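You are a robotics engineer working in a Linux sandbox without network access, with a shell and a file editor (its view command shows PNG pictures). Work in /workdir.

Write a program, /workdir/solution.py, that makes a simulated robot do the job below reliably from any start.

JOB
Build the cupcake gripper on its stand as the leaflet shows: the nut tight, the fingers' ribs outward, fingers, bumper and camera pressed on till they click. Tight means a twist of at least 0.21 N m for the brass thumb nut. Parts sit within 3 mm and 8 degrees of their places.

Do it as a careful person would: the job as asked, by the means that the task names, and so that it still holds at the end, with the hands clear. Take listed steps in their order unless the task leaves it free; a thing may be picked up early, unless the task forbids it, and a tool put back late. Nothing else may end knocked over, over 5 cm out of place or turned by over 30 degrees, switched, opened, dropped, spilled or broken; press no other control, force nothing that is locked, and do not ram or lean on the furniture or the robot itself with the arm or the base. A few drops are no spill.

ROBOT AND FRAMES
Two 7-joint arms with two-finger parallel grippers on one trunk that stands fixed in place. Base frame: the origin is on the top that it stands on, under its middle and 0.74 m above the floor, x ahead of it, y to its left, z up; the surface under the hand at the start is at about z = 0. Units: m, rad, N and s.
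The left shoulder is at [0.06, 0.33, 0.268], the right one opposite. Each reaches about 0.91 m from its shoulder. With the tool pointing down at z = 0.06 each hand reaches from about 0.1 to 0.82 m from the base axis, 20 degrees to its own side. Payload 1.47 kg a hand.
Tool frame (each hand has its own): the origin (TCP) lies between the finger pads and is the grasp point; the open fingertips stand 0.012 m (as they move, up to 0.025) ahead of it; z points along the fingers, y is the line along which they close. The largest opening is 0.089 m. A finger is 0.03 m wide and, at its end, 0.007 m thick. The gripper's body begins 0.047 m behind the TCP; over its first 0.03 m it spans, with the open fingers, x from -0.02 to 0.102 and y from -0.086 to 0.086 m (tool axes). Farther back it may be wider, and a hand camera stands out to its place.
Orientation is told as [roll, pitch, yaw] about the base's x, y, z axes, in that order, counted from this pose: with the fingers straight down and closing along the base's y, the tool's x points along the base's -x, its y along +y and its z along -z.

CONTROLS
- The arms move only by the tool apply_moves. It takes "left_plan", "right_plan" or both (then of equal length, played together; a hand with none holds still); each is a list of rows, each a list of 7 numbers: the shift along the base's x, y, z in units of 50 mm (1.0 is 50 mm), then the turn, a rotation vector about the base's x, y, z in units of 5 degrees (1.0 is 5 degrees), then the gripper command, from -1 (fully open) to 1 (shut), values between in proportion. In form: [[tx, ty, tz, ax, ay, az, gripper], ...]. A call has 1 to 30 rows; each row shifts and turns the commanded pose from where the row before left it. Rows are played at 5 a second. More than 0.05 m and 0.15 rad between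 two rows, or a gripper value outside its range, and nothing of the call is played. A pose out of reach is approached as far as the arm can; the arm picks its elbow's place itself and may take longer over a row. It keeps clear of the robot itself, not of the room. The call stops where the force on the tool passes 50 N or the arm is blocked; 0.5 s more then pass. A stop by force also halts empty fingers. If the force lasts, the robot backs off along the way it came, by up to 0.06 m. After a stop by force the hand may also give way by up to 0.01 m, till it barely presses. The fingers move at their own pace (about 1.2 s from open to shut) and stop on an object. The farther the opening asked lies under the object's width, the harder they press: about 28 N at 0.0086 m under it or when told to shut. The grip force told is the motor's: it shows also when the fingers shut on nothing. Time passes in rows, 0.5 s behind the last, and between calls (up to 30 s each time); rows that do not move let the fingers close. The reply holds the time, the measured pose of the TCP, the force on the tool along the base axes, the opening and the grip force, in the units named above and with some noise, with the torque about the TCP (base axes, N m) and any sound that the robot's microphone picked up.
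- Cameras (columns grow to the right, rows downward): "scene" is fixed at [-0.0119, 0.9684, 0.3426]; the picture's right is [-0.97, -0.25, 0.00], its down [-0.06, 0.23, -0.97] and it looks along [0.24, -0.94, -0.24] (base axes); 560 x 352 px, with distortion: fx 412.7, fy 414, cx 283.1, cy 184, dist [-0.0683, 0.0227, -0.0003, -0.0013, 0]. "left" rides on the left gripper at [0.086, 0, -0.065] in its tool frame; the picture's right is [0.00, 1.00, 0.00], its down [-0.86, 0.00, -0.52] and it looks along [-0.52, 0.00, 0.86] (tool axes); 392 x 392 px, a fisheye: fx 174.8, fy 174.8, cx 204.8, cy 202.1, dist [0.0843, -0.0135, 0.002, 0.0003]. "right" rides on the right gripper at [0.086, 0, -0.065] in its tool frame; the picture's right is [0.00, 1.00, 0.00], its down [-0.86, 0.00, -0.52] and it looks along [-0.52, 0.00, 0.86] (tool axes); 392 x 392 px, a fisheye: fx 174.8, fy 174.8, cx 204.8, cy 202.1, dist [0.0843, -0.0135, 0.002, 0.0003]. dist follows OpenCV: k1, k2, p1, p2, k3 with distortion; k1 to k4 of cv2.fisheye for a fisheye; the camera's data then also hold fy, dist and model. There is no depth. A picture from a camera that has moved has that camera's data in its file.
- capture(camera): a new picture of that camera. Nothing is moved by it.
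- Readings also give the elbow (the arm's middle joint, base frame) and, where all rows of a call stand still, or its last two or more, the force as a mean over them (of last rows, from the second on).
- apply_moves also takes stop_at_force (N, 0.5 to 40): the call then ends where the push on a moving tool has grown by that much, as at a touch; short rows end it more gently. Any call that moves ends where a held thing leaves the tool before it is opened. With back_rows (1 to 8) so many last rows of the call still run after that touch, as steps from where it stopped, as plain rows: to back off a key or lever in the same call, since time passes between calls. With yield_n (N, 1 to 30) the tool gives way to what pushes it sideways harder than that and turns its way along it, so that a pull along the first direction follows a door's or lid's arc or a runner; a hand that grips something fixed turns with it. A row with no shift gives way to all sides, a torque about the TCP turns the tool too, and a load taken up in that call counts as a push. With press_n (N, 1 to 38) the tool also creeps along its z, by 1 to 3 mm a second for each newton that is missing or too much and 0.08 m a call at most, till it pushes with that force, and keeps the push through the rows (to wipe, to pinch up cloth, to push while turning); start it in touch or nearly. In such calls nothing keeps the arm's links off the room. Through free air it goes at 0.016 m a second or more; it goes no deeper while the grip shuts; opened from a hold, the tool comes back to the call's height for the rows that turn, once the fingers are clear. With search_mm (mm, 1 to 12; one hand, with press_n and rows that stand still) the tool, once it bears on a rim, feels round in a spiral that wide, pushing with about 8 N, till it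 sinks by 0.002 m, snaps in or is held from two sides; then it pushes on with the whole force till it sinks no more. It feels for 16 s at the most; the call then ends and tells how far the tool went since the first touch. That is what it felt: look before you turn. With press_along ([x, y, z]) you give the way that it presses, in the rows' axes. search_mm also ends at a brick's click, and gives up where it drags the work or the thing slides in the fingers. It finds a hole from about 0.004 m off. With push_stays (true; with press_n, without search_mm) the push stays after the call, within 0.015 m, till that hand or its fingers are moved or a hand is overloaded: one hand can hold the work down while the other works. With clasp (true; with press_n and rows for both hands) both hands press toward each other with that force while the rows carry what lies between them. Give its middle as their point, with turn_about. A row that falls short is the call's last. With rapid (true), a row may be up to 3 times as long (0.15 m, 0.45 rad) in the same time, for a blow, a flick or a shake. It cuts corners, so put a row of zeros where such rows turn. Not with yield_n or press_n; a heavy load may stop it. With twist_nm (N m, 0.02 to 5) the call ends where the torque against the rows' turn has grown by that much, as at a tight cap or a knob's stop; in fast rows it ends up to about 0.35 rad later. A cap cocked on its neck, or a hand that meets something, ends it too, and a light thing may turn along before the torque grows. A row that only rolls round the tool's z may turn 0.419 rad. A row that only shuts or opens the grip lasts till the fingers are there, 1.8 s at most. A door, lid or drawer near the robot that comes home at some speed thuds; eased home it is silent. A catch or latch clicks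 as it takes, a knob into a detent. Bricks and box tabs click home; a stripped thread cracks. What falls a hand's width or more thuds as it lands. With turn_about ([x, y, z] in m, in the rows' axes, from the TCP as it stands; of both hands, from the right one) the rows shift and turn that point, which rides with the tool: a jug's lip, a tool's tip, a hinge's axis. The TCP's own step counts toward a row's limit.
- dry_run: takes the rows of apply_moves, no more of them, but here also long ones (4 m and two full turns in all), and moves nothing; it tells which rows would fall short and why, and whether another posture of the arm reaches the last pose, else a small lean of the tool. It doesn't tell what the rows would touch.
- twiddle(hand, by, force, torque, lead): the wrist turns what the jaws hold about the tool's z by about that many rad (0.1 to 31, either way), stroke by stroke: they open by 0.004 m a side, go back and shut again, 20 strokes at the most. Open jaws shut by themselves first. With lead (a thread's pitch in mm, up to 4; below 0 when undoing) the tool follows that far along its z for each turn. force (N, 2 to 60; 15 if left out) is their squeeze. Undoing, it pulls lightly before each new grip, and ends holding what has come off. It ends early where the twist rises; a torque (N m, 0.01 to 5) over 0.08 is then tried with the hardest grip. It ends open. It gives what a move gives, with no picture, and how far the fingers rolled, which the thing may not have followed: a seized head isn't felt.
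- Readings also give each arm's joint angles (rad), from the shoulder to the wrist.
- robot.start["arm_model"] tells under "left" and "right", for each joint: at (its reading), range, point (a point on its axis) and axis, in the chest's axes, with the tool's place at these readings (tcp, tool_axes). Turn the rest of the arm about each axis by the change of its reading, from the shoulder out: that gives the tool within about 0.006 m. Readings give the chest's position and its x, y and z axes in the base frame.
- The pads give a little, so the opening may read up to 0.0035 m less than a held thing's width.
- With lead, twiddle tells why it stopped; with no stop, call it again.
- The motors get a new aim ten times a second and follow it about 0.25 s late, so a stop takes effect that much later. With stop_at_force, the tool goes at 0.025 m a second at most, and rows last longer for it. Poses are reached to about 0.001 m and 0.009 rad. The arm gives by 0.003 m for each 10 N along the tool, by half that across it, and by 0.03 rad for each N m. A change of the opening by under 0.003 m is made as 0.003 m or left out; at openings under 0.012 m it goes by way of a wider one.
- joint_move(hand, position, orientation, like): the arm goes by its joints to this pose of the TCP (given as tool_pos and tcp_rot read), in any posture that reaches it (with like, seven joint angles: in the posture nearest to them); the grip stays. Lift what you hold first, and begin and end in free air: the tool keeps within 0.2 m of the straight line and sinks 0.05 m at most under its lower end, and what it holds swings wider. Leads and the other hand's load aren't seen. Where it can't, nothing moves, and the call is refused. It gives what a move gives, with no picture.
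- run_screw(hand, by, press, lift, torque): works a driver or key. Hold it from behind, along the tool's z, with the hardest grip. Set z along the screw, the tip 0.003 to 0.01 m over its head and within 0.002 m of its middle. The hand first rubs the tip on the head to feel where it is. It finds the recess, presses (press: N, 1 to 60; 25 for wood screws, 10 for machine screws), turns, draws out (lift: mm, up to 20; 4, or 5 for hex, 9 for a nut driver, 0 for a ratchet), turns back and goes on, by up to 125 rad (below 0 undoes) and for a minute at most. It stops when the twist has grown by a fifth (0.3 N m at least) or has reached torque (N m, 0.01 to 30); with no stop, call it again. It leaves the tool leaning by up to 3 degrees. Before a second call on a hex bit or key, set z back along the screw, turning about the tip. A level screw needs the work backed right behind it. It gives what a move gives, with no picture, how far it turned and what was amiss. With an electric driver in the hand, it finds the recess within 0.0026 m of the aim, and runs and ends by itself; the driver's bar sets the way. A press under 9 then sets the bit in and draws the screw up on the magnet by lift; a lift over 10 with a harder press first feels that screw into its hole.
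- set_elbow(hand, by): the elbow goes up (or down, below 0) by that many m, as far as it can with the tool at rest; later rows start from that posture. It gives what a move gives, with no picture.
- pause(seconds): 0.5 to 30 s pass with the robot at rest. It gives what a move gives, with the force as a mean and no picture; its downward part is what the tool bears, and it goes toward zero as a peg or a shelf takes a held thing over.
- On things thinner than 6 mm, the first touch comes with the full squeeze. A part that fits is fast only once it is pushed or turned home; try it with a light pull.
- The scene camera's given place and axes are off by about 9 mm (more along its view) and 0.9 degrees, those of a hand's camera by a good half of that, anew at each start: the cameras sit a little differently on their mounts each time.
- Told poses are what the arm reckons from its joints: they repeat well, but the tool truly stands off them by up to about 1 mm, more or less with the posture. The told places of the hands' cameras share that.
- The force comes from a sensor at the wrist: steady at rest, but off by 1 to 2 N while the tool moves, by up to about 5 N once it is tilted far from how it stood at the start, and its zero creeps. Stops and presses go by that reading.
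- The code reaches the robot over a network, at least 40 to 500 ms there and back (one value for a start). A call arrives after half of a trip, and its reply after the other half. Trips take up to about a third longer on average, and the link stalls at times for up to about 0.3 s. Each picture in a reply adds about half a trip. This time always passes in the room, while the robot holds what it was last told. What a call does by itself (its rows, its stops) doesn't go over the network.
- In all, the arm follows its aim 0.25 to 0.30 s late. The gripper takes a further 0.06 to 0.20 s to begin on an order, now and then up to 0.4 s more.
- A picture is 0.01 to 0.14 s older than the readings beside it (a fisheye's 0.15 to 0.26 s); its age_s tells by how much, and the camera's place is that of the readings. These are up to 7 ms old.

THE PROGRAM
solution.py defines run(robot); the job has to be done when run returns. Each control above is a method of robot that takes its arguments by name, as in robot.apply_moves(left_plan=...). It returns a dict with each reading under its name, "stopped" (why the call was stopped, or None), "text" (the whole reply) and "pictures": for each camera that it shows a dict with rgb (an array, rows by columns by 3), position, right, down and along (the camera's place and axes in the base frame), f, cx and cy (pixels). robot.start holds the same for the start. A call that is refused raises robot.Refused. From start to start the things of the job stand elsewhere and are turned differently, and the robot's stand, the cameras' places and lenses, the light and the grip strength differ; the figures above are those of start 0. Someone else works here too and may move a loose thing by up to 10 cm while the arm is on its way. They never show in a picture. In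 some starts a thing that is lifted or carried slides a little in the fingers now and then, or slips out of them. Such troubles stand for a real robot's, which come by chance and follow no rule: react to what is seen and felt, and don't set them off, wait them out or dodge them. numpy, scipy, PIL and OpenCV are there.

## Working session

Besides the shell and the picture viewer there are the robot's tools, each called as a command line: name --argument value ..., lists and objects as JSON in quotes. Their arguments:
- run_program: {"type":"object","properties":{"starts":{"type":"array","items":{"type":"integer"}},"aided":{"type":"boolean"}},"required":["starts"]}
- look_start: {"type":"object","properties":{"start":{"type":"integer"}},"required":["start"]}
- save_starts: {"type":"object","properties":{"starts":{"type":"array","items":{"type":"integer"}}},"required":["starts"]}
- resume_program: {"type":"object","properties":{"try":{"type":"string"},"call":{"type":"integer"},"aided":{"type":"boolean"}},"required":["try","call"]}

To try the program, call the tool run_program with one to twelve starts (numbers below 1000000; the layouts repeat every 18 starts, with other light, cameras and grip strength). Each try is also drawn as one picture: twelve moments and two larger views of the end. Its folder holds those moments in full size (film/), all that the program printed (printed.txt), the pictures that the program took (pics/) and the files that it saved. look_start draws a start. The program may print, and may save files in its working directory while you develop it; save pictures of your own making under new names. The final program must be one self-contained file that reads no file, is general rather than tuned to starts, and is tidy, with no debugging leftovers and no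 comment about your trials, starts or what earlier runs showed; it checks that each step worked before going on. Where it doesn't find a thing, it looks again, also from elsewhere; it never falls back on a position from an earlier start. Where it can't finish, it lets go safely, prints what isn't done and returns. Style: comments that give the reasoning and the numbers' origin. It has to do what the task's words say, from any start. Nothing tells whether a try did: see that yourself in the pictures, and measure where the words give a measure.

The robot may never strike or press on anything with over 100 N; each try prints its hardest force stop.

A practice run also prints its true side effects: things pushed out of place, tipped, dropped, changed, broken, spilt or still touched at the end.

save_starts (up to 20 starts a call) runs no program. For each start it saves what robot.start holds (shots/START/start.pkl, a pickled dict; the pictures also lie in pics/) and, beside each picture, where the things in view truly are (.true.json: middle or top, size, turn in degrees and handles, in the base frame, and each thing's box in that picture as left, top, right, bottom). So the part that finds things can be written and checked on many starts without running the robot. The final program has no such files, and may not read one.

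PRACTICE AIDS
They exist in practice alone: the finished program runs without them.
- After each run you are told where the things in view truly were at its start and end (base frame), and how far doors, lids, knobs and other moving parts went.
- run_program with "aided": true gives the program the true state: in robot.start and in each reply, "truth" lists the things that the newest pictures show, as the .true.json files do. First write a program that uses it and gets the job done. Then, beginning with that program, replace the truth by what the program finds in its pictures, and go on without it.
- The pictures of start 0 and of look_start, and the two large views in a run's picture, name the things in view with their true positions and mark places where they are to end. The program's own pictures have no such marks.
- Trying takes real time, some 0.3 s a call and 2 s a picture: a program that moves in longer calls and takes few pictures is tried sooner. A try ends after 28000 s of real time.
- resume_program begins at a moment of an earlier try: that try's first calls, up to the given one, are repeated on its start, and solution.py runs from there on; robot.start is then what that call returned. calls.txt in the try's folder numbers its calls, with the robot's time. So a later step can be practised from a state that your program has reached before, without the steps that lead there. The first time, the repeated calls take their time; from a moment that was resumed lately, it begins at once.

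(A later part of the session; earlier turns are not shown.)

```bash
cd /workdir && wc -l src/*.py && cat src/80_job.py
```

```text
     1 src/00_head.py
   152 src/10_geometry.py
    77 src/20_shapes.py
   102 src/25_kinds.py
   151 src/30_view.py
   100 src/35_fit.py
   167 src/40_finders.py
   143 src/45_scene.py
   286 src/50_arm.py
   275 src/60_plan.py
   105 src/70_body.py
   505 src/80_job.py
  2064 total


# --------------------------------------------------------------------------
# The job
# --------------------------------------------------------------------------

TOUCH = 5           # N; the wrist's reading wanders by 1 to 2 N while the tool moves
TIGHT = 0.30        # N m; 0.21 is asked, and the wrist's reading has some hundredths of noise
NUT_SEAT = 96 * MM  # the disc's top
PITCH = 1.25        # mm, of the M8 stud


class Job:
    def __init__(self, robot):
        self.robot, self.body, self.scene = robot, Body(robot), Scene()
        self.held = None        # (hand, part, pinch, grip)
        self.failed = []        # (hand, tool pose) that turned out not to work
        self.viewed = []        # (hand, tool pose) of the looks of one search
        # An idle arm waits high up, turned so far to its own side that its shoulder's housing is out of the way.
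        self.rest = {hand: np.array([arm.azimuth(arm.shoulder + turn(side * 135 * DEG * EZ) @ EX), *IDLE_POSTURE, 0.0])
                     for (hand, arm), side in zip(self.body.arms.items(), (1, -1))}
        self.parked = {hand: self.body.balls(other, self.rest[other]) for hand, other in zip(HANDS, HANDS[::-1])}
        self.active = None

    # ---- getting about

    def room(self, hand):
        body, other = self.body, HANDS[1 - HANDS.index(hand)]
        load = None
        if self.held and self.held[0] == hand:
            load = carried(inverse(self.held[3]), self.held[1].kind.skin)
        return Room(body.arms[hand], self.scene.things(), body.width(hand), load, body.balls(other, body.joints(other)))

    def travel(self, hand, posture):
        if abs(self.body.joints(hand) - posture).max() < 0.01:
            return
        room, way = self.room(hand), [self.body.joints(hand)]
        onward = room.route(way[-1], posture)
        if onward is None:
            way = room.way_out(way[-1])
            onward = room.route(way[-1], posture)
        if onward is None:
            raise Retry(f'the {hand} arm has no free way')
        for stop in [*way[1:], *onward[1:]]:
            stopped = self.body.swing(hand, stop)
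            if stopped:
                raise Retry(f'the {hand} arm stopped on its way: {stopped}')

    def park(self, hand):
        if abs(self.body.joints(hand) - self.rest[hand])[:6].max() > 0.1:
            self.travel(hand, np.r_[self.rest[hand][:6], np.clip(self.body.joints(hand)[6], -2.5, 2.5)])

    def bring(self, hand, posture):
        """One arm works at a time; the other makes way first."""
        self.park(HANDS[1 - HANDS.index(hand)])
        self.active = hand
        try:
            self.travel(hand, posture)
        except Retry:
            self.failed.append((hand, self.body.arms[hand].chain(posture)[0][0]))
            raise

    # ---- looking

    def view(self, hand):
        view = self.body.view(hand)
        if self.held:
            view.own.append(Thing(self.held[1].shape, self.body.tool(self.held[0]) @ inverse(self.held[3])))
        return view

    def look(self, hand):
        view = self.view(hand)
        self.scene.update(view)
        return view

    def lookout(self, hand, target, distance, yaw, lean=0.0):
        """A posture in which a hand's camera has a free sight of a target, and its cost; or None."""
        arm = self.body.arms[hand]
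        outward = unit((target - arm.shoulder) * (1, 1, 0))
        rot = turn(lean * np.cross(outward, EZ)) @ turn(yaw * EZ) @ FINGERS_DOWN
        # The fingers begin 38 degrees to one side of the tool's axis, the lens ends 30 to the other.
        eye = target + distance * rot @ unit((0.15, 0, -1))
        tool = frame(rot, eye - rot @ CAMERA_AT)
        room = Room(arm, self.scene.things(), OPEN, None, self.parked[hand])
        line = np.linspace(target + 0.06 * unit(eye - target), eye, 25)
        tall = [t for t in room.things if t is not self.scene.stand and t.shape.radius > 0.12]
        if has_failed(self.failed + self.viewed, hand, tool) or room.hand_gaps(tool[None])[0] < 0.03 \
                or gaps(line[None], 0, tall, table=False)[0] < 0.015:
            return None
        q = arm.postures(tool)[:6]
        q = q[room.body_gaps(q) > 0.02] if len(q) else q
        if not len(q):
            return None
        way = np.linalg.norm((q[0] - self.body.joints(hand)) * (1, 1, 1, 1, 0.5, 0.5, 0.2))
        return q[0], arm.strain(q[0]) + 0.5 * way + (hand != self.active)

    def look_at(self, target, distance):
        """Looks at a place from the handiest side that it hasn't lately been looked at from."""
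        for lean in np.array([0, 25, -25, 45]) * DEG:
            options = [(*found, hand) for hand in HANDS for yaw in np.arange(0, 360, 45) * DEG
                       for found in [self.lookout(hand, target, distance, yaw, lean)] if found]
            for posture, _, hand in sorted(options, key=lambda option: option[1])[:3]:
                try:
                    self.bring(hand, posture)
                except Retry:
                    continue
                self.body.set_jaws(hand, max(self.body.asked[hand], 0.06))
                self.viewed.append((hand, self.body.tool(hand)))
                return self.look(hand)
        return None

    def find_stand(self):
        """Finds the stand and the leaflet, and calibrates both hand cameras on the stand's plate."""
        body, scene = self.body, self.scene
        views = [body.view(hand, self.robot.start['pictures'][hand]) for hand in HANDS]
        for centre in self.plate_places(views):
            scene.stand = Thing(Shape(rod(110, (0, 125), 'metal')), flat(*centre[:2], 0))
            scene.leaflet = find_leaflet(views, scene.stand)
            results = []
            for hand in HANDS:
                results.append(self.calibrate_hand(hand, centre, views))
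                if results[-1] is None:
                    break
            else:
                break
        else:
            raise GiveUp('the stand was not found')
        places = [plate[:3, 3] for _, plate, _ in results]
        for hand, (correction, _, _), place in zip(HANDS, results, places):
            body.correction[hand], body.bias[hand] = correction, place - np.mean(places, axis=0)
        views = [body.corrected(view) for view in views]
        scene.stand = Thing(STAND, shifted(bracket_side(*results[0][1:]), -body.bias[HANDS[0]]))
        scene.leaflet = find_leaflet(views, scene.stand) or scene.leaflet
        scene.board = find_board(views, scene.things())
        for view in sorted(views, key=lambda v: v.eye[2]):
            scene.update(view)

    def plate_places(self, views):
        """Likely places of the plate, the best first; when they run out, the table is viewed anew from high up."""
        tried = []
        for target in (None, (0.35, 0), (0.35, 0.3), (0.35, -0.3), (0.6, 0)):
            if target is not None:
                self.scene.stand = None
                options = [(found[0], hand) for hand in HANDS for yaw in np.arange(0, 360, 90) * DEG
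                           for found in [self.lookout(hand, np.array([*target, 0]), 0.48, yaw)] if found]
                for posture, hand in options[:1]:
                    self.bring(hand, posture)
                    views.append(self.view(hand))
            for _, place in sorted((g for view in views for g in plate_guesses(view)), key=lambda g: -g[0]):
                if all(np.linalg.norm(place - other) > 0.06 for other in tried):
                    tried.append(place)
                    yield place

    def calibrate_hand(self, hand, centre, views):
        """Views the plate from all round till the camera's error is known."""
        own = []
        for offset, distance in ((0, 0.24), (30, 0.27), (15, 0.31)):
            # The plate lies to the picture's left and right in turn: in views that only
            # circle it, a roll of the camera looks just like a turn of the plate.
            aims = [(centre + (-1) ** n * 0.055 * turn(yaw * EZ) @ EY, yaw)
                    for n, yaw in enumerate(np.arange(offset, 360, 60) * DEG)]
            found = [self.lookout(hand, aim, distance, yaw) or self.lookout(hand, aim, distance, yaw, 20 * DEG)
                     for aim, yaw in aims]
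            postures = sorted((f[0] for f in found if f), key=lambda q: q[6])
            for posture in postures[::1 if self.body.joints(hand)[6] < 0 else -1]:
                try:
                    self.bring(hand, posture)
                except Retry:
                    continue
                own.append(self.view(hand))
                views.append(own[-1])
                self.scene.leaflet = self.scene.leaflet or find_leaflet(views, self.scene.stand)
            result = calibrate(own, centre)
            if result or not any(hole_grid(hole_spots(view, centre)) for view in own):
                return result
        return None

    def search(self, enough, near):
        """Looks over the parts of the table that haven't been seen, near a place first, till
        `enough` holds; then once more over all of it from lower down."""
        scene = self.scene
        from_shoulder = np.min([np.linalg.norm((CELLS - arm.shoulder)[..., :2], axis=-1) for arm in self.body.arms.values()], axis=0)
        worth = np.exp(-np.linalg.norm((CELLS - near)[..., :2], axis=-1) / 0.3) * (from_shoulder < 0.9) * scene.in_range(CELLS)
        for distance in (0.4, 0.28):
            for _ in range(25):
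                if enough():
                    return True
                # Parts lie on the table, so only cells within 0.2 m of some that are known to be of it count.
                wanted = ~scene.seen & (scene.clearance() > 0.015) & ndimage.binary_dilation(scene.bare, iterations=10)
                if not (wanted * worth).any():
                    break
                target = CELLS[np.unravel_index((wanted * blurred(wanted * worth, 4)).argmax(), wanted.shape)]
                self.look_at(target, distance)
                scene.seen |= np.linalg.norm(CELLS - target, axis=-1) < 0.07
            scene.seen[:] = False
        return enough()

    # ---- taking and leaving

    def seats(self, step):
        """The frames in which the step's part may end."""
        name, stand = step.kind.name, self.scene.stand.pose
        hub = next((p.pose for p in self.scene.of_kind(KINDS['hub'], fitted=True)), stand @ flat(0, 0, 45 * DEG))
        quarters = [flat(*hub[:2, 3], yaw_of(hub) + k * 90 * DEG, step.seat) for k in range(4)]
        if name == 'hub':
            return quarters
        if name in ('mount', 'finger'):     # their x axes point outward: tongues in, ribs out
            taken = [p.pose[:3, 3] for p in self.scene.of_kind(step.kind, fitted=True)]
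            slots = [q @ flat(SLOT_RADIUS, 0, 0) for q in quarters]
            return [s for s in slots if all(np.linalg.norm(s[:3, 3] - t) > 0.02 for t in taken)]
        return [stand @ flat(PEG_RADIUS * (name == 'camera'), 0, k * 30 * DEG, step.seat) for k in range(12)]

    def planner(self, part):
        return Planner(self.body.arms, self.parked, self.scene.things(part), self.scene.stand,
                       self.scene.free_spots(part), self.failed)

    def choose(self, step):
        """The next part of a step, seen from close by, and its next move."""
        scene, passed_over = self.scene, []
        self.viewed.clear()

        def candidates():
            return [p for p in scene.of_kind(step.kind, fitted=False) if p not in passed_over]
        while candidates() or (not passed_over and self.search(candidates, scene.stand.middle)):
            part = min(candidates(), key=lambda p: np.linalg.norm(p.middle - scene.stand.pose[:3, 3]) - p.handled)
            for _ in range(2):      # where no move is found, the part may have been seen wrongly
                for distance in (0.2, 0.24):
                    if part in scene.parts and part.seen_from > CLOSE:
                        self.look_at(part.middle, distance)
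                move = part in scene.parts and self.planner(part).next_move(part, step, self.seats(step))
                if move:
                    return part, move
                part.seen_from = 1
            if part in scene.parts:
                passed_over.append(part)
        if passed_over and self.failed:
            self.failed.clear()
            raise Retry(f'no untried grip is left for the {step.kind.name}')
        raise GiveUp(f'no {step.kind.name} was found' + (' that a hand can take' if passed_over else ''))

    def take(self, part, move):
        body, visit, hand = self.body, move.take, move.take.hand
        planned = part.pose
        self.bring(hand, visit.first)
        body.set_jaws(hand, visit.opening)
        part.seen_from = max(part.seen_from, CLOSE)     # the look just before the grip always counts
        self.look(hand)
        self.check_unmoved(part, planned, 4 * MM)
        way_in, way_out = ([part.pose @ inverse(planned) @ pose for pose in way] for way in (visit.way_in, visit.way_out))
        if self.room(hand).hand_gaps(through(way_in, 5 * MM)).min() < 0.3 * MM:
            raise Retry(f'there is less room at the {part.kind.name} than it seemed')
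        try:
            self.approach(hand, way_in)
            # The jaws centre the part between them; along the pads it stays where it is.
            offset = (inverse(part.pose @ move.grip) @ body.tool(hand))[:3, 3] * (1, 0, 1)
            body.set_jaws(hand, move.pinch.shut)
            if not self.holds(hand, move.pinch):
                self.failed.append((hand, visit.tool))
                raise Retry(f'the jaws shut to {body.width(hand) / MM:.1f} mm on the {part.kind.name}')
        except Retry:
            part.seen_from, part.handled = 1, True
            if body.width(hand) < 4 * MM:       # nothing is there: it has to be found anew
                self.scene.parts.remove(part)
            body.set_jaws(hand, visit.opening)
            body.move(hand, *way_in[-2::-1])
            self.look(hand)
            raise
        self.scene.parts.remove(part)
        part.handled = True
        self.held = hand, part, move.pinch, move.grip @ frame(pos=offset)
        for pose in way_out[1:]:
            body.move(hand, pose)
            self.check_held()

    def check_unmoved(self, part, pose, by):
        if part not in self.scene.parts \
                or np.linalg.norm(carried(part.pose, part.shape.corners) - carried(pose, part.shape.corners), axis=1).max() > by:
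            raise Retry(f'the {part.kind.name} is not where it was')

    def approach(self, hand, way):
        """Goes along a way, ready to stop at a touch; the last 12 mm from a settled pose, and slowly."""
        body, end = self.body, way[-1]
        short = shifted(end, 0.012 * unit(way[-2][:3, 3] - end[:3, 3]))
        stopped = any(body.move(hand, pose, stop_at_force=TOUCH) for pose in way[1:-1]) \
            or body.settle(hand, short, stop_at_force=TOUCH) or body.settle(hand, end, step=3 * MM, stop_at_force=TOUCH)
        if body.off(hand, end) > 2.5 * MM:
            self.failed.append((hand, end))
            raise Retry('the hand touched something on its way in' if stopped else 'the arm fell short')

    def holds(self, hand, pinch):
        """The pads give, so the opening reads up to 5 mm less than the part's width."""
        return self.body.squeeze(hand) > 8 and pinch.reads - 6 * MM < self.body.width(hand) < pinch.width + 3 * MM

    def is_empty(self, hand):
        return self.body.width(hand) < 4 * MM or self.body.squeeze(hand) < 8

    def check_held(self):
        hand, part, pinch, _ = self.held
        if not self.holds(hand, pinch):
            raise Retry(f'the {part.kind.name} is no longer held as it was')

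    def check_slide(self):
        """A carried part may slide along the pads. The hand's camera tells that to about 2 mm,
        but for a part as black as the jaws. So that a misleading picture can't go on
        for ever, each alarm has to be clearer than the last."""
        hand, part, pinch, grip = self.held
        tool = self.body.tool(hand)
        pose = tool @ inverse(grip)
        sight = Sight(self.body.view(hand), Thing(part.shape, pose).middle, part.shape.radius + 0.025,
                      part.kind.paints, self.scene.things(), level=1)
        if 'black' in part.kind.paints or sight.agreement(part.shape, pose)[1] < 0.15:
            return
        seen = refine([sight], part.shape, pose, np.r_[tool[:3, 0], 0, 0, 0][None])[0]
        slide = np.linalg.norm(seen[:3, 3] - pose[:3, 3])
        if slide > (4.5 + 2 * part.slides) * MM:
            part.slides += 1
            self.held = hand, part, pinch, inverse(seen) @ tool
            raise Retry(f'the {part.kind.name} has slid by {slide / MM:.0f} mm in the jaws')

    def let_go(self, visit, pose):
        """Opens the jaws on a part that now has that pose, and backs off."""
        hand, part, _, _ = self.held
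        self.body.set_jaws(hand, visit.opening)
        self.held, part.pose = None, pose
        self.scene.parts.append(part)
        self.body.move(hand, shifted(self.body.tool(hand), visit.way_out[-1][:3, 3] - visit.tool[:3, 3]))

    def set_down(self, visit, goal):
        """Puts the held part on the table, if a look shows the place still free."""
        body, (hand, part, _, grip) = self.body, self.held
        tool = goal @ grip
        self.bring(hand, visit.first)
        self.look(hand)
        room = self.room(hand)
        if self.is_empty(hand):
            raise Retry(f'the {part.kind.name} has slipped out')
        if gaps(carried(through(visit.way_in), room.points), room.radii, room.things, table=False).min() < 0:
            raise Retry(f'the place for the {part.kind.name} is taken')
        if not body.move(hand, shifted(tool, 8 * MM * EZ), stop_at_force=TOUCH):
            body.move(hand, shifted(tool, -3 * MM * EZ), step=1.5 * MM, stop_at_force=3)
        self.let_go(visit, shifted(goal, (body.tool(hand) - tool)[:3, 3] * (1, 1, 0)))
        part.seen_from = 0.2
        self.look(hand)

    # ---- fitting

    def put_on(self, step, move):
        """Brings the held part into its place, and sees that it stays there."""
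        body, (hand, part, _, grip) = self.body, self.held
        tool = move.goal @ grip
        self.bring(hand, move.leave.first)
        try:
            self.check_held()
            body.settle(hand, shifted(tool, (step.rim - step.depth + 8 * MM) * EZ), stop_at_force=TOUCH)
            self.check_slide()
            self.push_home(step, tool)
        except Retry:
            body.move(hand, shifted(body.tool(hand), (move.leave.way_in[0] - body.tool(hand))[2, 3] * EZ))
            raise
        part.fitted = True
        self.let_go(move.leave, shifted(move.goal, (step.seat - step.depth) * EZ))
        self.inspect(hand, part)

    def push_home(self, step, tool):
        """Lowers the held part till it bears. A light push gets it past a chamfer; if that won't
        do, the hand feels round for the hole. A part that clicks is then pushed ever harder."""
        body, hand = self.body, self.held[0]
        feels = [dict(press_n=8), dict(press_n=step.press, search_mm=3), dict(press_n=step.press, search_mm=5)]
        pushes = [dict(press_n=step.press + more) for more in (0, 5, 10)] if step.clicks else []
        body.clicked = False
        body.move(hand, shifted(tool, -MM * EZ), step=2.5 * MM, stop_at_force=4)
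        while True:
            if step.clicks and body.clicked:
                return
            down = self.is_down(tool)
            if down and not step.clicks:
                return
            left = pushes if down else feels or pushes
            if not left:
                break
            body.play(hand, np.zeros((6, 6)), press_along=[0, 0, -1], **left.pop(0))
        # No click was heard; if it holds against a light pull, it is home all the same.
        if not (down and body.move(hand, shifted(body.tool(hand), 4 * MM * EZ), step=MM, stop_at_force=TOUCH)):
            raise Retry(f'the {step.kind.name} did not go home')

    def is_down(self, tool):
        """Whether the held part is within 5 mm of its depth; every rim is 8 mm or more above that."""
        self.check_held()
        off = (self.body.tool(self.held[0]) - tool)[:3, 3]
        if np.linalg.norm(off[:2]) > 8 * MM or off[2] < -6 * MM:
            raise Retry(f'the {self.held[1].kind.name} slid off its place')
        return off[2] < 5 * MM

    def inspect(self, hand, part):
        """Checks by eye that a fitted part is in its place; if in doubt, from two more sides."""
        view = self.look(hand)
        for _ in range(3):
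            if view is None or self.scene.shows_fitted(part, view):
                return
            view = self.look_at(part.middle, 0.2)
        self.scene.parts.remove(part)
        self.find_lost(part.middle)
        raise Retry(f'the {part.kind.name} did not stay in its place')

    def tighten(self):
        """Runs the nut down with the hand that put it on, and then tries its twist."""
        body, hand = self.body, self.active
        nut = self.scene.of_kind(KINDS['nut'], fitted=True)[0]
        top = nut.pose[2, 3]
        for _ in range(3):
            # The fingertips end 4 mm above the nut's underside, clear of the disc.
            grip = frame(turn(yaw_of(frame(body.tool(hand)[:3, :3] @ FINGERS_DOWN)) * EZ) @ FINGERS_DOWN,
                         nut.pose[:3, 3] + (4 * MM + tip_ahead(0.029)) * EZ)
            body.set_jaws(hand, 0.044)
            self.approach(hand, [shifted(grip, 0.05 * EZ), grip])
            for _ in range(4):      # it takes about 37 rad
                if body.call('twiddle', hand=hand, by=12, force=15, torque=TIGHT, lead=PITCH):
                    break
            nut.pose[2, 3] = max(NUT_SEAT, nut.pose[2, 3] + body.tool(hand)[2, 3] - grip[2, 3])
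            body.set_jaws(hand, 0)
            resists = body.play(hand, [np.r_[0, 0, 0, -1.5 * DEG * EZ]] * 10, twist_nm=TIGHT - 0.04)
            body.set_jaws(hand, 0.044)
            body.move(hand, shifted(body.tool(hand), 0.07 * EZ))
            if resists and nut.pose[2, 3] < (top + NUT_SEAT) / 2:
                return self.inspect(hand, nut)
        raise GiveUp('the nut did not get tight')

    # ---- mishaps

    def find_lost(self, place):
        """Looks for a part that fell, till it is found: it would be in the way otherwise."""
        self.scene.seen[:] = False
        self.viewed.clear()
        self.look_at(place * (1, 1, 0), 0.3)
        self.search(lambda: not self.scene.missing(), place)

    def recover(self):
        """After a mishap: puts down what is still held, or finds what has slipped out."""
        if not self.held:
            return
        body, (hand, part, pinch, grip) = self.body, self.held
        rest = part.kind.rest_of(body.tool(hand) @ inverse(grip))
        places = self.planner(part).places(hand, part.kind, pinch, grip, rest, body.joints(hand))
        for _ in range(12):
            if self.is_empty(hand):
                place, self.held = body.tool(hand)[:3, 3], None
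                body.move(hand, shifted(body.tool(hand), 0.06 * EZ), stop_at_force=TOUCH)
                body.set_jaws(hand, 0.06)
                return self.find_lost(place)
            try:
                return self.set_down(*next(places))
            except Retry:
                continue
            except StopIteration:
                break
        raise GiveUp(f'there is no place to put the {part.kind.name} down')

    def fit(self, step):
        """Gets one part of a step into its place."""
        for _ in range(16):
            try:
                part, move = self.choose(step)
                self.take(part, move)
                if move.final:
                    return self.put_on(step, move)
                self.set_down(move.leave, move.goal)
            except Retry as trouble:
                print(f'Trying again: {trouble}.')
                self.recover()
        raise GiveUp(f'the {step.kind.name} would not go into its place')

    def build(self):
        if not self.scene.stand:
            self.find_stand()
            self.search(lambda: not self.scene.missing(), self.scene.stand.middle)
        for step in STEPS:
            while len(self.scene.of_kind(step.kind, fitted=True)) < step.kind.count:
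                self.fit(step)
                if step.kind.name == 'nut':
                    self.tighten()

    def clear_hands(self):
        """Lowers whatever is still held till it bears, lets go, and takes both arms away."""
        body = self.body
        if self.held:
            hand, self.held = self.held[0], None
            start = body.tool(hand)
            body.move(hand, shifted(start, -start[2, 3] * EZ), stop_at_force=3)
            body.set_jaws(hand, min(OPEN, body.width(hand) + 0.02))
            body.move(hand, start)
        for hand in HANDS:
            try:
                self.park(hand)
            except Retry as trouble:
                print(f'The hand stays where it is: {trouble}.')


def run(robot):
    job = Job(robot)
    try:
        job.build()
        print('The gripper is built.')
    except (GiveUp, Retry) as trouble:
        print(f'Not finished: {trouble}.')
    job.clear_hands()
```

```bash
cd /workdir && cat src/45_scene.py src/25_kinds.py
```

```text
# --------------------------------------------------------------------------
# What is known of the table
# --------------------------------------------------------------------------

CELL = 0.02
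CELLS = np.stack(np.meshgrid(np.arange(-0.24, 1.0, CELL), np.arange(-0.8, 0.81, CELL), [0.0], indexing='ij'), -1)[:, :, 0]
SIGHT_RANGE = 0.6       # from farther off the nut is under 8 pixels wide
WORKPLACE = 0.62        # radius about the stand; beyond it are other tables, with other jobs' parts
CLOSE = 0.27            # from nearer than this a part's place is good to 1 or 2 mm


class Scene:
    """The fixed things and the parts, kept up to date with every picture."""

    def __init__(self):
        self.stand = self.leaflet = self.board = None
        self.parts = []
        self.seen = np.zeros(CELLS.shape[:2], bool)     # searched for parts
        self.bare = np.zeros(CELLS.shape[:2], bool)     # seen to be table top

    def things(self, *without):
        fixed = [self.stand, self.board] + ([self.leaflet, Thing(BENCH, self.leaflet.pose)] if self.leaflet else [])
        return ROBOT_BODY + [t for t in fixed + self.parts if t and t not in without]

    def of_kind(self, kind, fitted=None):
        return [p for p in self.parts if p.kind is kind and fitted in (None, p.fitted)]

    def missing(self):
        return [kind for kind in KINDS.values() if len(self.of_kind(kind)) < kind.count]

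    def in_range(self, points):
        return np.linalg.norm((points - self.stand.middle)[..., :2], axis=-1) < WORKPLACE

    def update(self, view):
        if self.board is None:
            self.board = find_board([view], self.things())
        for part in [p for p in self.parts if not p.fitted]:
            if not self.follow(part, view):
                self.parts.remove(part)
        self.discover(view)

    def sight(self, view, kind, spot, without=None, level=0.0):
        return Sight(view, spot, kind.shape.radius + 0.03, kind.paints, self.things(without), level)

    def follow(self, part, view):
        """Corrects a part's pose by a view; False if that shows it isn't there."""
        kind, distance = part.kind, np.linalg.norm(part.middle - view.eye)
        if distance > SIGHT_RANGE or (part.middle - view.eye) @ view.pose[:3, 2] < 0.3 * distance:
            return True
        sight = self.sight(view, kind, part.middle, part)
        match, visible = sight.agreement(kind.shape, part.pose)
        distance /= min(1, visible + 0.3)       # a view of half of it is worth less
        if visible < 0.4 or distance > max(part.seen_from, 0.2):
            return visible * (0.45 - match) < 0.15      # the more of it shows, the better it has to match
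        pose = refine([sight], kind.shape, part.pose, freedoms_of(kind, part.pose))[0]
        # From afar a part is easily taken the wrong way round: decide that anew when nearer.
        if sight.agreement(kind.shape, pose)[0] < 0.85 or distance < 0.8 * part.seen_from:
            rests = sorted({kind.rest_of(part.pose), *([] if part.handled else kind.usual)})
            pose = self.recognise(sight, kind, part.middle, rests)
        if pose is None:
            return visible * (0.6 - match) < 0.15
        part.pose, part.seen_from = kind.twin(pose, part.pose), distance
        return True

    def follow_hub(self, view):
        """The hub has about 2 degrees of play on the stand, and all that is on it turns along."""
        riders, axis = [p for p in self.parts if p.fitted and p.kind.name != 'camera'], self.stand.pose
        whole = Shape(*[Piece(carried(inverse(axis) @ p.pose, piece.corners) / MM, piece.paint)
                        for p in riders for piece in p.shape.pieces])
        sight = Sight(view, riders[0].middle, 0.095, ['orange'], self.things(*riders), riders[0].pose[2, 3])
        pose = refine([sight], whole, axis)[0]
        play = yaw_of(inverse(axis) @ pose)
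        if sight.agreement(whole, pose)[0] > 0.55 and abs(play) < 6 * DEG:
            for rider in riders:
                rider.pose = axis @ flat(0, 0, play) @ inverse(axis) @ rider.pose

    def shows_fitted(self, part, view):
        """False if a view shows that a fitted part isn't in its place."""
        self.follow_hub(view)
        sight = self.sight(view, part.kind, part.middle, part, level=part.pose[2, 3] + 0.012)
        match, visible = sight.agreement(part.shape, part.pose)
        return match > 0.5 or visible < 0.2

    def recognise(self, sight, kind, spot, rests):
        """The pose of a part near a spot, or None. Other rests must fit clearly better."""
        pose, cost = identify([sight], kind, spot, rests)
        others = [r for r in range(len(kind.rests)) if r not in rests]
        near = np.linalg.norm(spot - sight.patch.view.eye) < CLOSE
        if others and 0.45 < sight.agreement(kind.shape, pose)[0] < (0.88 if near else 0.7):
            other, other_cost = identify([sight], kind, spot, others)
            pose = other if other_cost < 0.7 * cost else pose
        match, visible = sight.agreement(kind.shape, pose)
        return pose if match > 0.7 and visible > 0.45 else None

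    def discover(self, view):
        """Looks for new parts: about as much paint as one or a few would show, with table around it."""
        patch, free = map_of(view, 12 * MM, view.eye[2] / 200, self.things())
        points = patch.points(*np.indices(free.shape)[::-1])
        free &= (np.linalg.norm(points - view.eye, axis=-1) < SIGHT_RANGE) & self.in_range(points)
        table = patch.evidence('table') > 0.5
        self.note_cells(patch, free, table)
        for kind in KINDS.values():
            if len(self.of_kind(kind, fitted=True)) == kind.count:
                continue
            labels, _ = ndimage.label(ndimage.binary_opening(free & (patch.evidence(kind.paints[0]) > 0.5)))
            for index in np.nonzero(np.bincount(labels.ravel())[1:] * patch.step ** 2 > 0.15 * kind.shape.radius ** 2)[0]:
                blob = labels == index + 1
                away = cv2.distanceTransform((~blob).astype(np.uint8), cv2.DIST_L2, 3) * patch.step
                around = free & (away > 6 * MM) & (away < 25 * MM)
                if blob.sum() * patch.step ** 2 > 10 * kind.shape.radius ** 2 or table[around].sum() < 0.5 * around.sum() + 5:
                    continue
                spot = patch.points(*np.argwhere(blob & free).mean(0)[::-1]) if (blob & free).any() else None
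                pose = None if spot is None else self.recognise(self.sight(view, kind, spot), kind, spot, kind.usual)
                if pose is not None and gaps(carried(pose[None], kind.skin), 0, self.things(), table=False)[0] > -8 * MM:
                    self.parts.append(Part(kind, pose, max(np.linalg.norm(spot - view.eye), 0.2)))
                    free &= ~patch.cover(self.parts[-1:], 4 * MM)

    def note_cells(self, patch, free, table):
        cols, rows = np.round(patch.spots(CELLS.reshape(-1, 3) + 12 * MM * EZ)).astype(int).T
        inside = (np.minimum(cols, rows) >= 0) & (np.maximum(cols, rows) < patch.size)
        whole = cv2.distanceTransform(free.astype(np.uint8), cv2.DIST_L2, 3) * patch.step > CELL / 2
        for cells, mask in ((self.seen, whole), (self.bare, free & table)):
            cells.ravel()[inside] |= mask[rows[inside], cols[inside]]

    def clearance(self, *without):
        """How far each cell is from the nearest thing, up to 0.13 m."""
        points = CELLS.reshape(-1, 1, 3) + 8 * MM * EZ
        return gaps(points, 0, self.things(*without), 0.13, table=False).reshape(CELLS.shape[:2])

    def free_spots(self, part):
        """Other places to set a part down: on the table, with room around them, near the stand."""
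        room = self.clearance(part)
        on_table = ndimage.binary_erosion(ndimage.binary_fill_holes(self.bare | (room < 0.04)), iterations=3)
        scores = room - 0.25 * np.linalg.norm(CELLS - self.stand.pose[:3, 3], axis=-1)
        good = on_table & (room > part.kind.shape.radius + 0.015) & (CELLS[..., 0] > 0.15) \
            & (np.linalg.norm(CELLS, axis=-1) < 0.65) & (np.linalg.norm(CELLS - part.middle, axis=-1) > 0.05)
        spots = []
        for cell in CELLS[good][np.argsort(-scores[good])]:
            if len(spots) < 6 and all(np.linalg.norm(cell - spot) > 0.09 for spot in spots):
                spots.append(cell)
        return spots


class Pinch:
    """A way to take a part: the line that the jaws close along, a point on it between the
    pads, the width, and the half sizes of the patch of the part that the pads may bear on."""

    def __init__(self, axis, point, width, patch, reads=None, worth=1.0, wedged=False, shut=0):
        self.axis, self.point, self.width = unit(axis), np.array(point) * MM, width * MM
        self.reads = (reads or width) * MM      # the opening that is told while it is held
        self.worth, self.wedged, self.shut = worth, wedged, shut * MM       # shut: the opening to ask for
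        across = unit(np.cross(self.axis, EZ)) if abs(self.axis[2]) < 0.9 else EX
        grid = np.array(list(itertools.product(np.linspace(-1, 1, 9), repeat=2))) * patch * MM
        self.patch = grid @ np.array([across, np.cross(across, self.axis)])


def round_pinches(height, width, half_length, reads=None):
    """Across a round part, every 15 degrees."""
    return [Pinch(turn(a * EZ) @ EY, (0, 0, height), width, (0.5, half_length), reads)
            for a in np.arange(0, 180, 15) * DEG]


class Kind:
    """A kind of part. Its rests are the frames in which it can lie on a level top, the
    upright one first; `laid_out` are directions of it that may point down when it is laid out."""

    def __init__(self, name, count, shape, paints, period, laid_out, pinches):
        self.name, self.count, self.shape, self.paints = name, count, shape, paints
        self.period, self.pinches = period, pinches      # it looks the same turned by period; 0: round
        self.skin = shape.skin(5 * MM)
        weights = [p.hull.volume for p in shape.pieces]
        self.mass_centre = np.average([p.middle for p in shape.pieces], axis=0, weights=weights)
        self.rests = self.stable_frames()
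        self.usual = [self.rest_of(frame(levelling(down))) for down in laid_out]

    def stable_frames(self):
        """A face of the hull is a rest where any tilt of up to 15 degrees lifts the centre of mass."""
        arms, downs = self.shape.corners - self.mass_centre, [-EZ]
        reversible = len({p.paint for p in self.shape.pieces}) == 1 and self.name != 'bumper'
        too_flat = self.shape.corners[:, 2].max() < self.shape.radius / 2       # to stay on its edge
        tilts = np.array([turn(by * DEG * turn(a * EZ) @ EX) @ -EZ
                          for a in np.arange(0, 360, 10) * DEG for by in (0.5, 15)])
        for down in ConvexHull(arms).equations[:, :3]:
            if self.period == 0:
                down = np.array([np.hypot(down[0], down[1]), 0, down[2]])
                steady = abs(down[2]) < 0.01 or abs(down[2]) > 0.99
            else:
                steady = (arms @ (tilts @ levelling(down)).T).max(0).min() > (arms @ down).max()
            if steady and not too_flat and not (reversible and down[2] > 0.9) \
                    and max(down @ d for d in downs) < 0.98:
                downs.append(down)
        rots = [levelling(d) for d in downs]
        return [frame(r, (0, 0, -(self.shape.corners @ r[2]).min())) for r in rots]

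    def rest_of(self, pose):
        downs = np.array([r[2, :3] for r in self.rests])
        if self.period == 0:
            return int(np.argmin(abs(downs[:, 2] - pose[2, 2])))
        return int(np.argmax(downs @ pose[2, :3]))

    def twin(self, pose, old):
        """Of the poses that look the same as one, the nearest to an older one."""
        angle = rotation_between(pose, old) @ pose[:3, 2]
        return pose @ flat(0, 0, angle - (wrap(angle, self.period) if self.period else 0))

    def lying(self, rest, spot, yaw, level=0.0):
        """Its frame in a rest, with its middle over a spot."""
        pose = flat(0, 0, yaw, level) @ self.rests[rest]
        return shifted(pose, [*(spot[:2] - carried(pose, self.shape.middle)[0, :2]), 0])


KINDS = {k.name: k for k in (
    # Across a diagonal the pads wedge into the corners between the hub's arms and centre it.
    Kind('hub', 1, HUB, ['orange'], 90 * DEG, [-EZ],
         [Pinch((s, 1, 0), (0, 0, 7.5), 78, (15, 7.5), wedged=True) for s in (1, -1)]
         + [Pinch(turn(a * EZ) @ EY, turn(a * EZ) @ (46, 0, 7.5), 34, (15, 7.5), worth=0.6)
            for a in np.arange(4) * 90 * DEG]),
    Kind('mount', 4, MOUNT, ['white'], 360 * DEG, [-EZ],
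         [Pinch(EY, (0, 0, 21), 23.5, (13, 8)), Pinch(EX, (0, 0, 34), 12, (4, 3.5), worth=0.4),
          Pinch(EX, (-2.75, 0, 18.5), 50.5, (4, 4), worth=0.5), Pinch(EZ, (0, 0, 19), 38, (6, 4), worth=0.6)]),
    Kind('disc', 1, DISC, ['red'], 0, [-EZ], round_pinches(4.5, 56, 4.5)),
    Kind('nut', 1, NUT, ['brass'], 0, [-EZ],
         round_pinches(11, 29.2, 5) + [Pinch(EZ, (0, 0, 8), 16, (7, 7), worth=0.7)]),
    Kind('bumper', 1, BUMPER, ['green'], 0, [-EZ],
         round_pinches(8.5, 32, 8.5) + [Pinch(EZ, (0, 0, 8.5), 17, (10, 10), worth=0.7)]),
    # The fingers' rubber gives by 6 mm in the grip. Lengthwise a finger bends, so the jaws stop short.
    Kind('finger', 4, FINGER, ['blue', 'cool'], 360 * DEG, [EY, -EY],
         [Pinch(EY, (-3, 0, 42), 20, (8, 18), reads=14), Pinch(EX, (0, 0, 7), 24, (12, 6), reads=18),
          Pinch((1, 0, 0.12), (-3, 0, 34), 18, (10, 12), reads=12.5, worth=0.5),
          Pinch(EZ, (-8, 0, 38.5), 77.5, (4, 10), reads=66, worth=0.1, shut=64)]),
    Kind('camera', 1, CAMERA, ['black', 'grey'], 0, [EX],
         round_pinches(18.5, 24, 18) + [Pinch(EZ, (0, 0, 21.5), 43, (6, 6), worth=0.5)]))}


class Part(Thing):
    """A part of the job, as far as it is known."""

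    def __init__(self, kind, pose, seen_from):
        super().__init__(kind.shape, pose)
        self.kind, self.seen_from = kind, seen_from      # how far off the camera was
        self.fitted = False
        self.handled = False        # then it may lie in any rest
        self.slides = 0             # how often it was seen to have slid in the jaws
```

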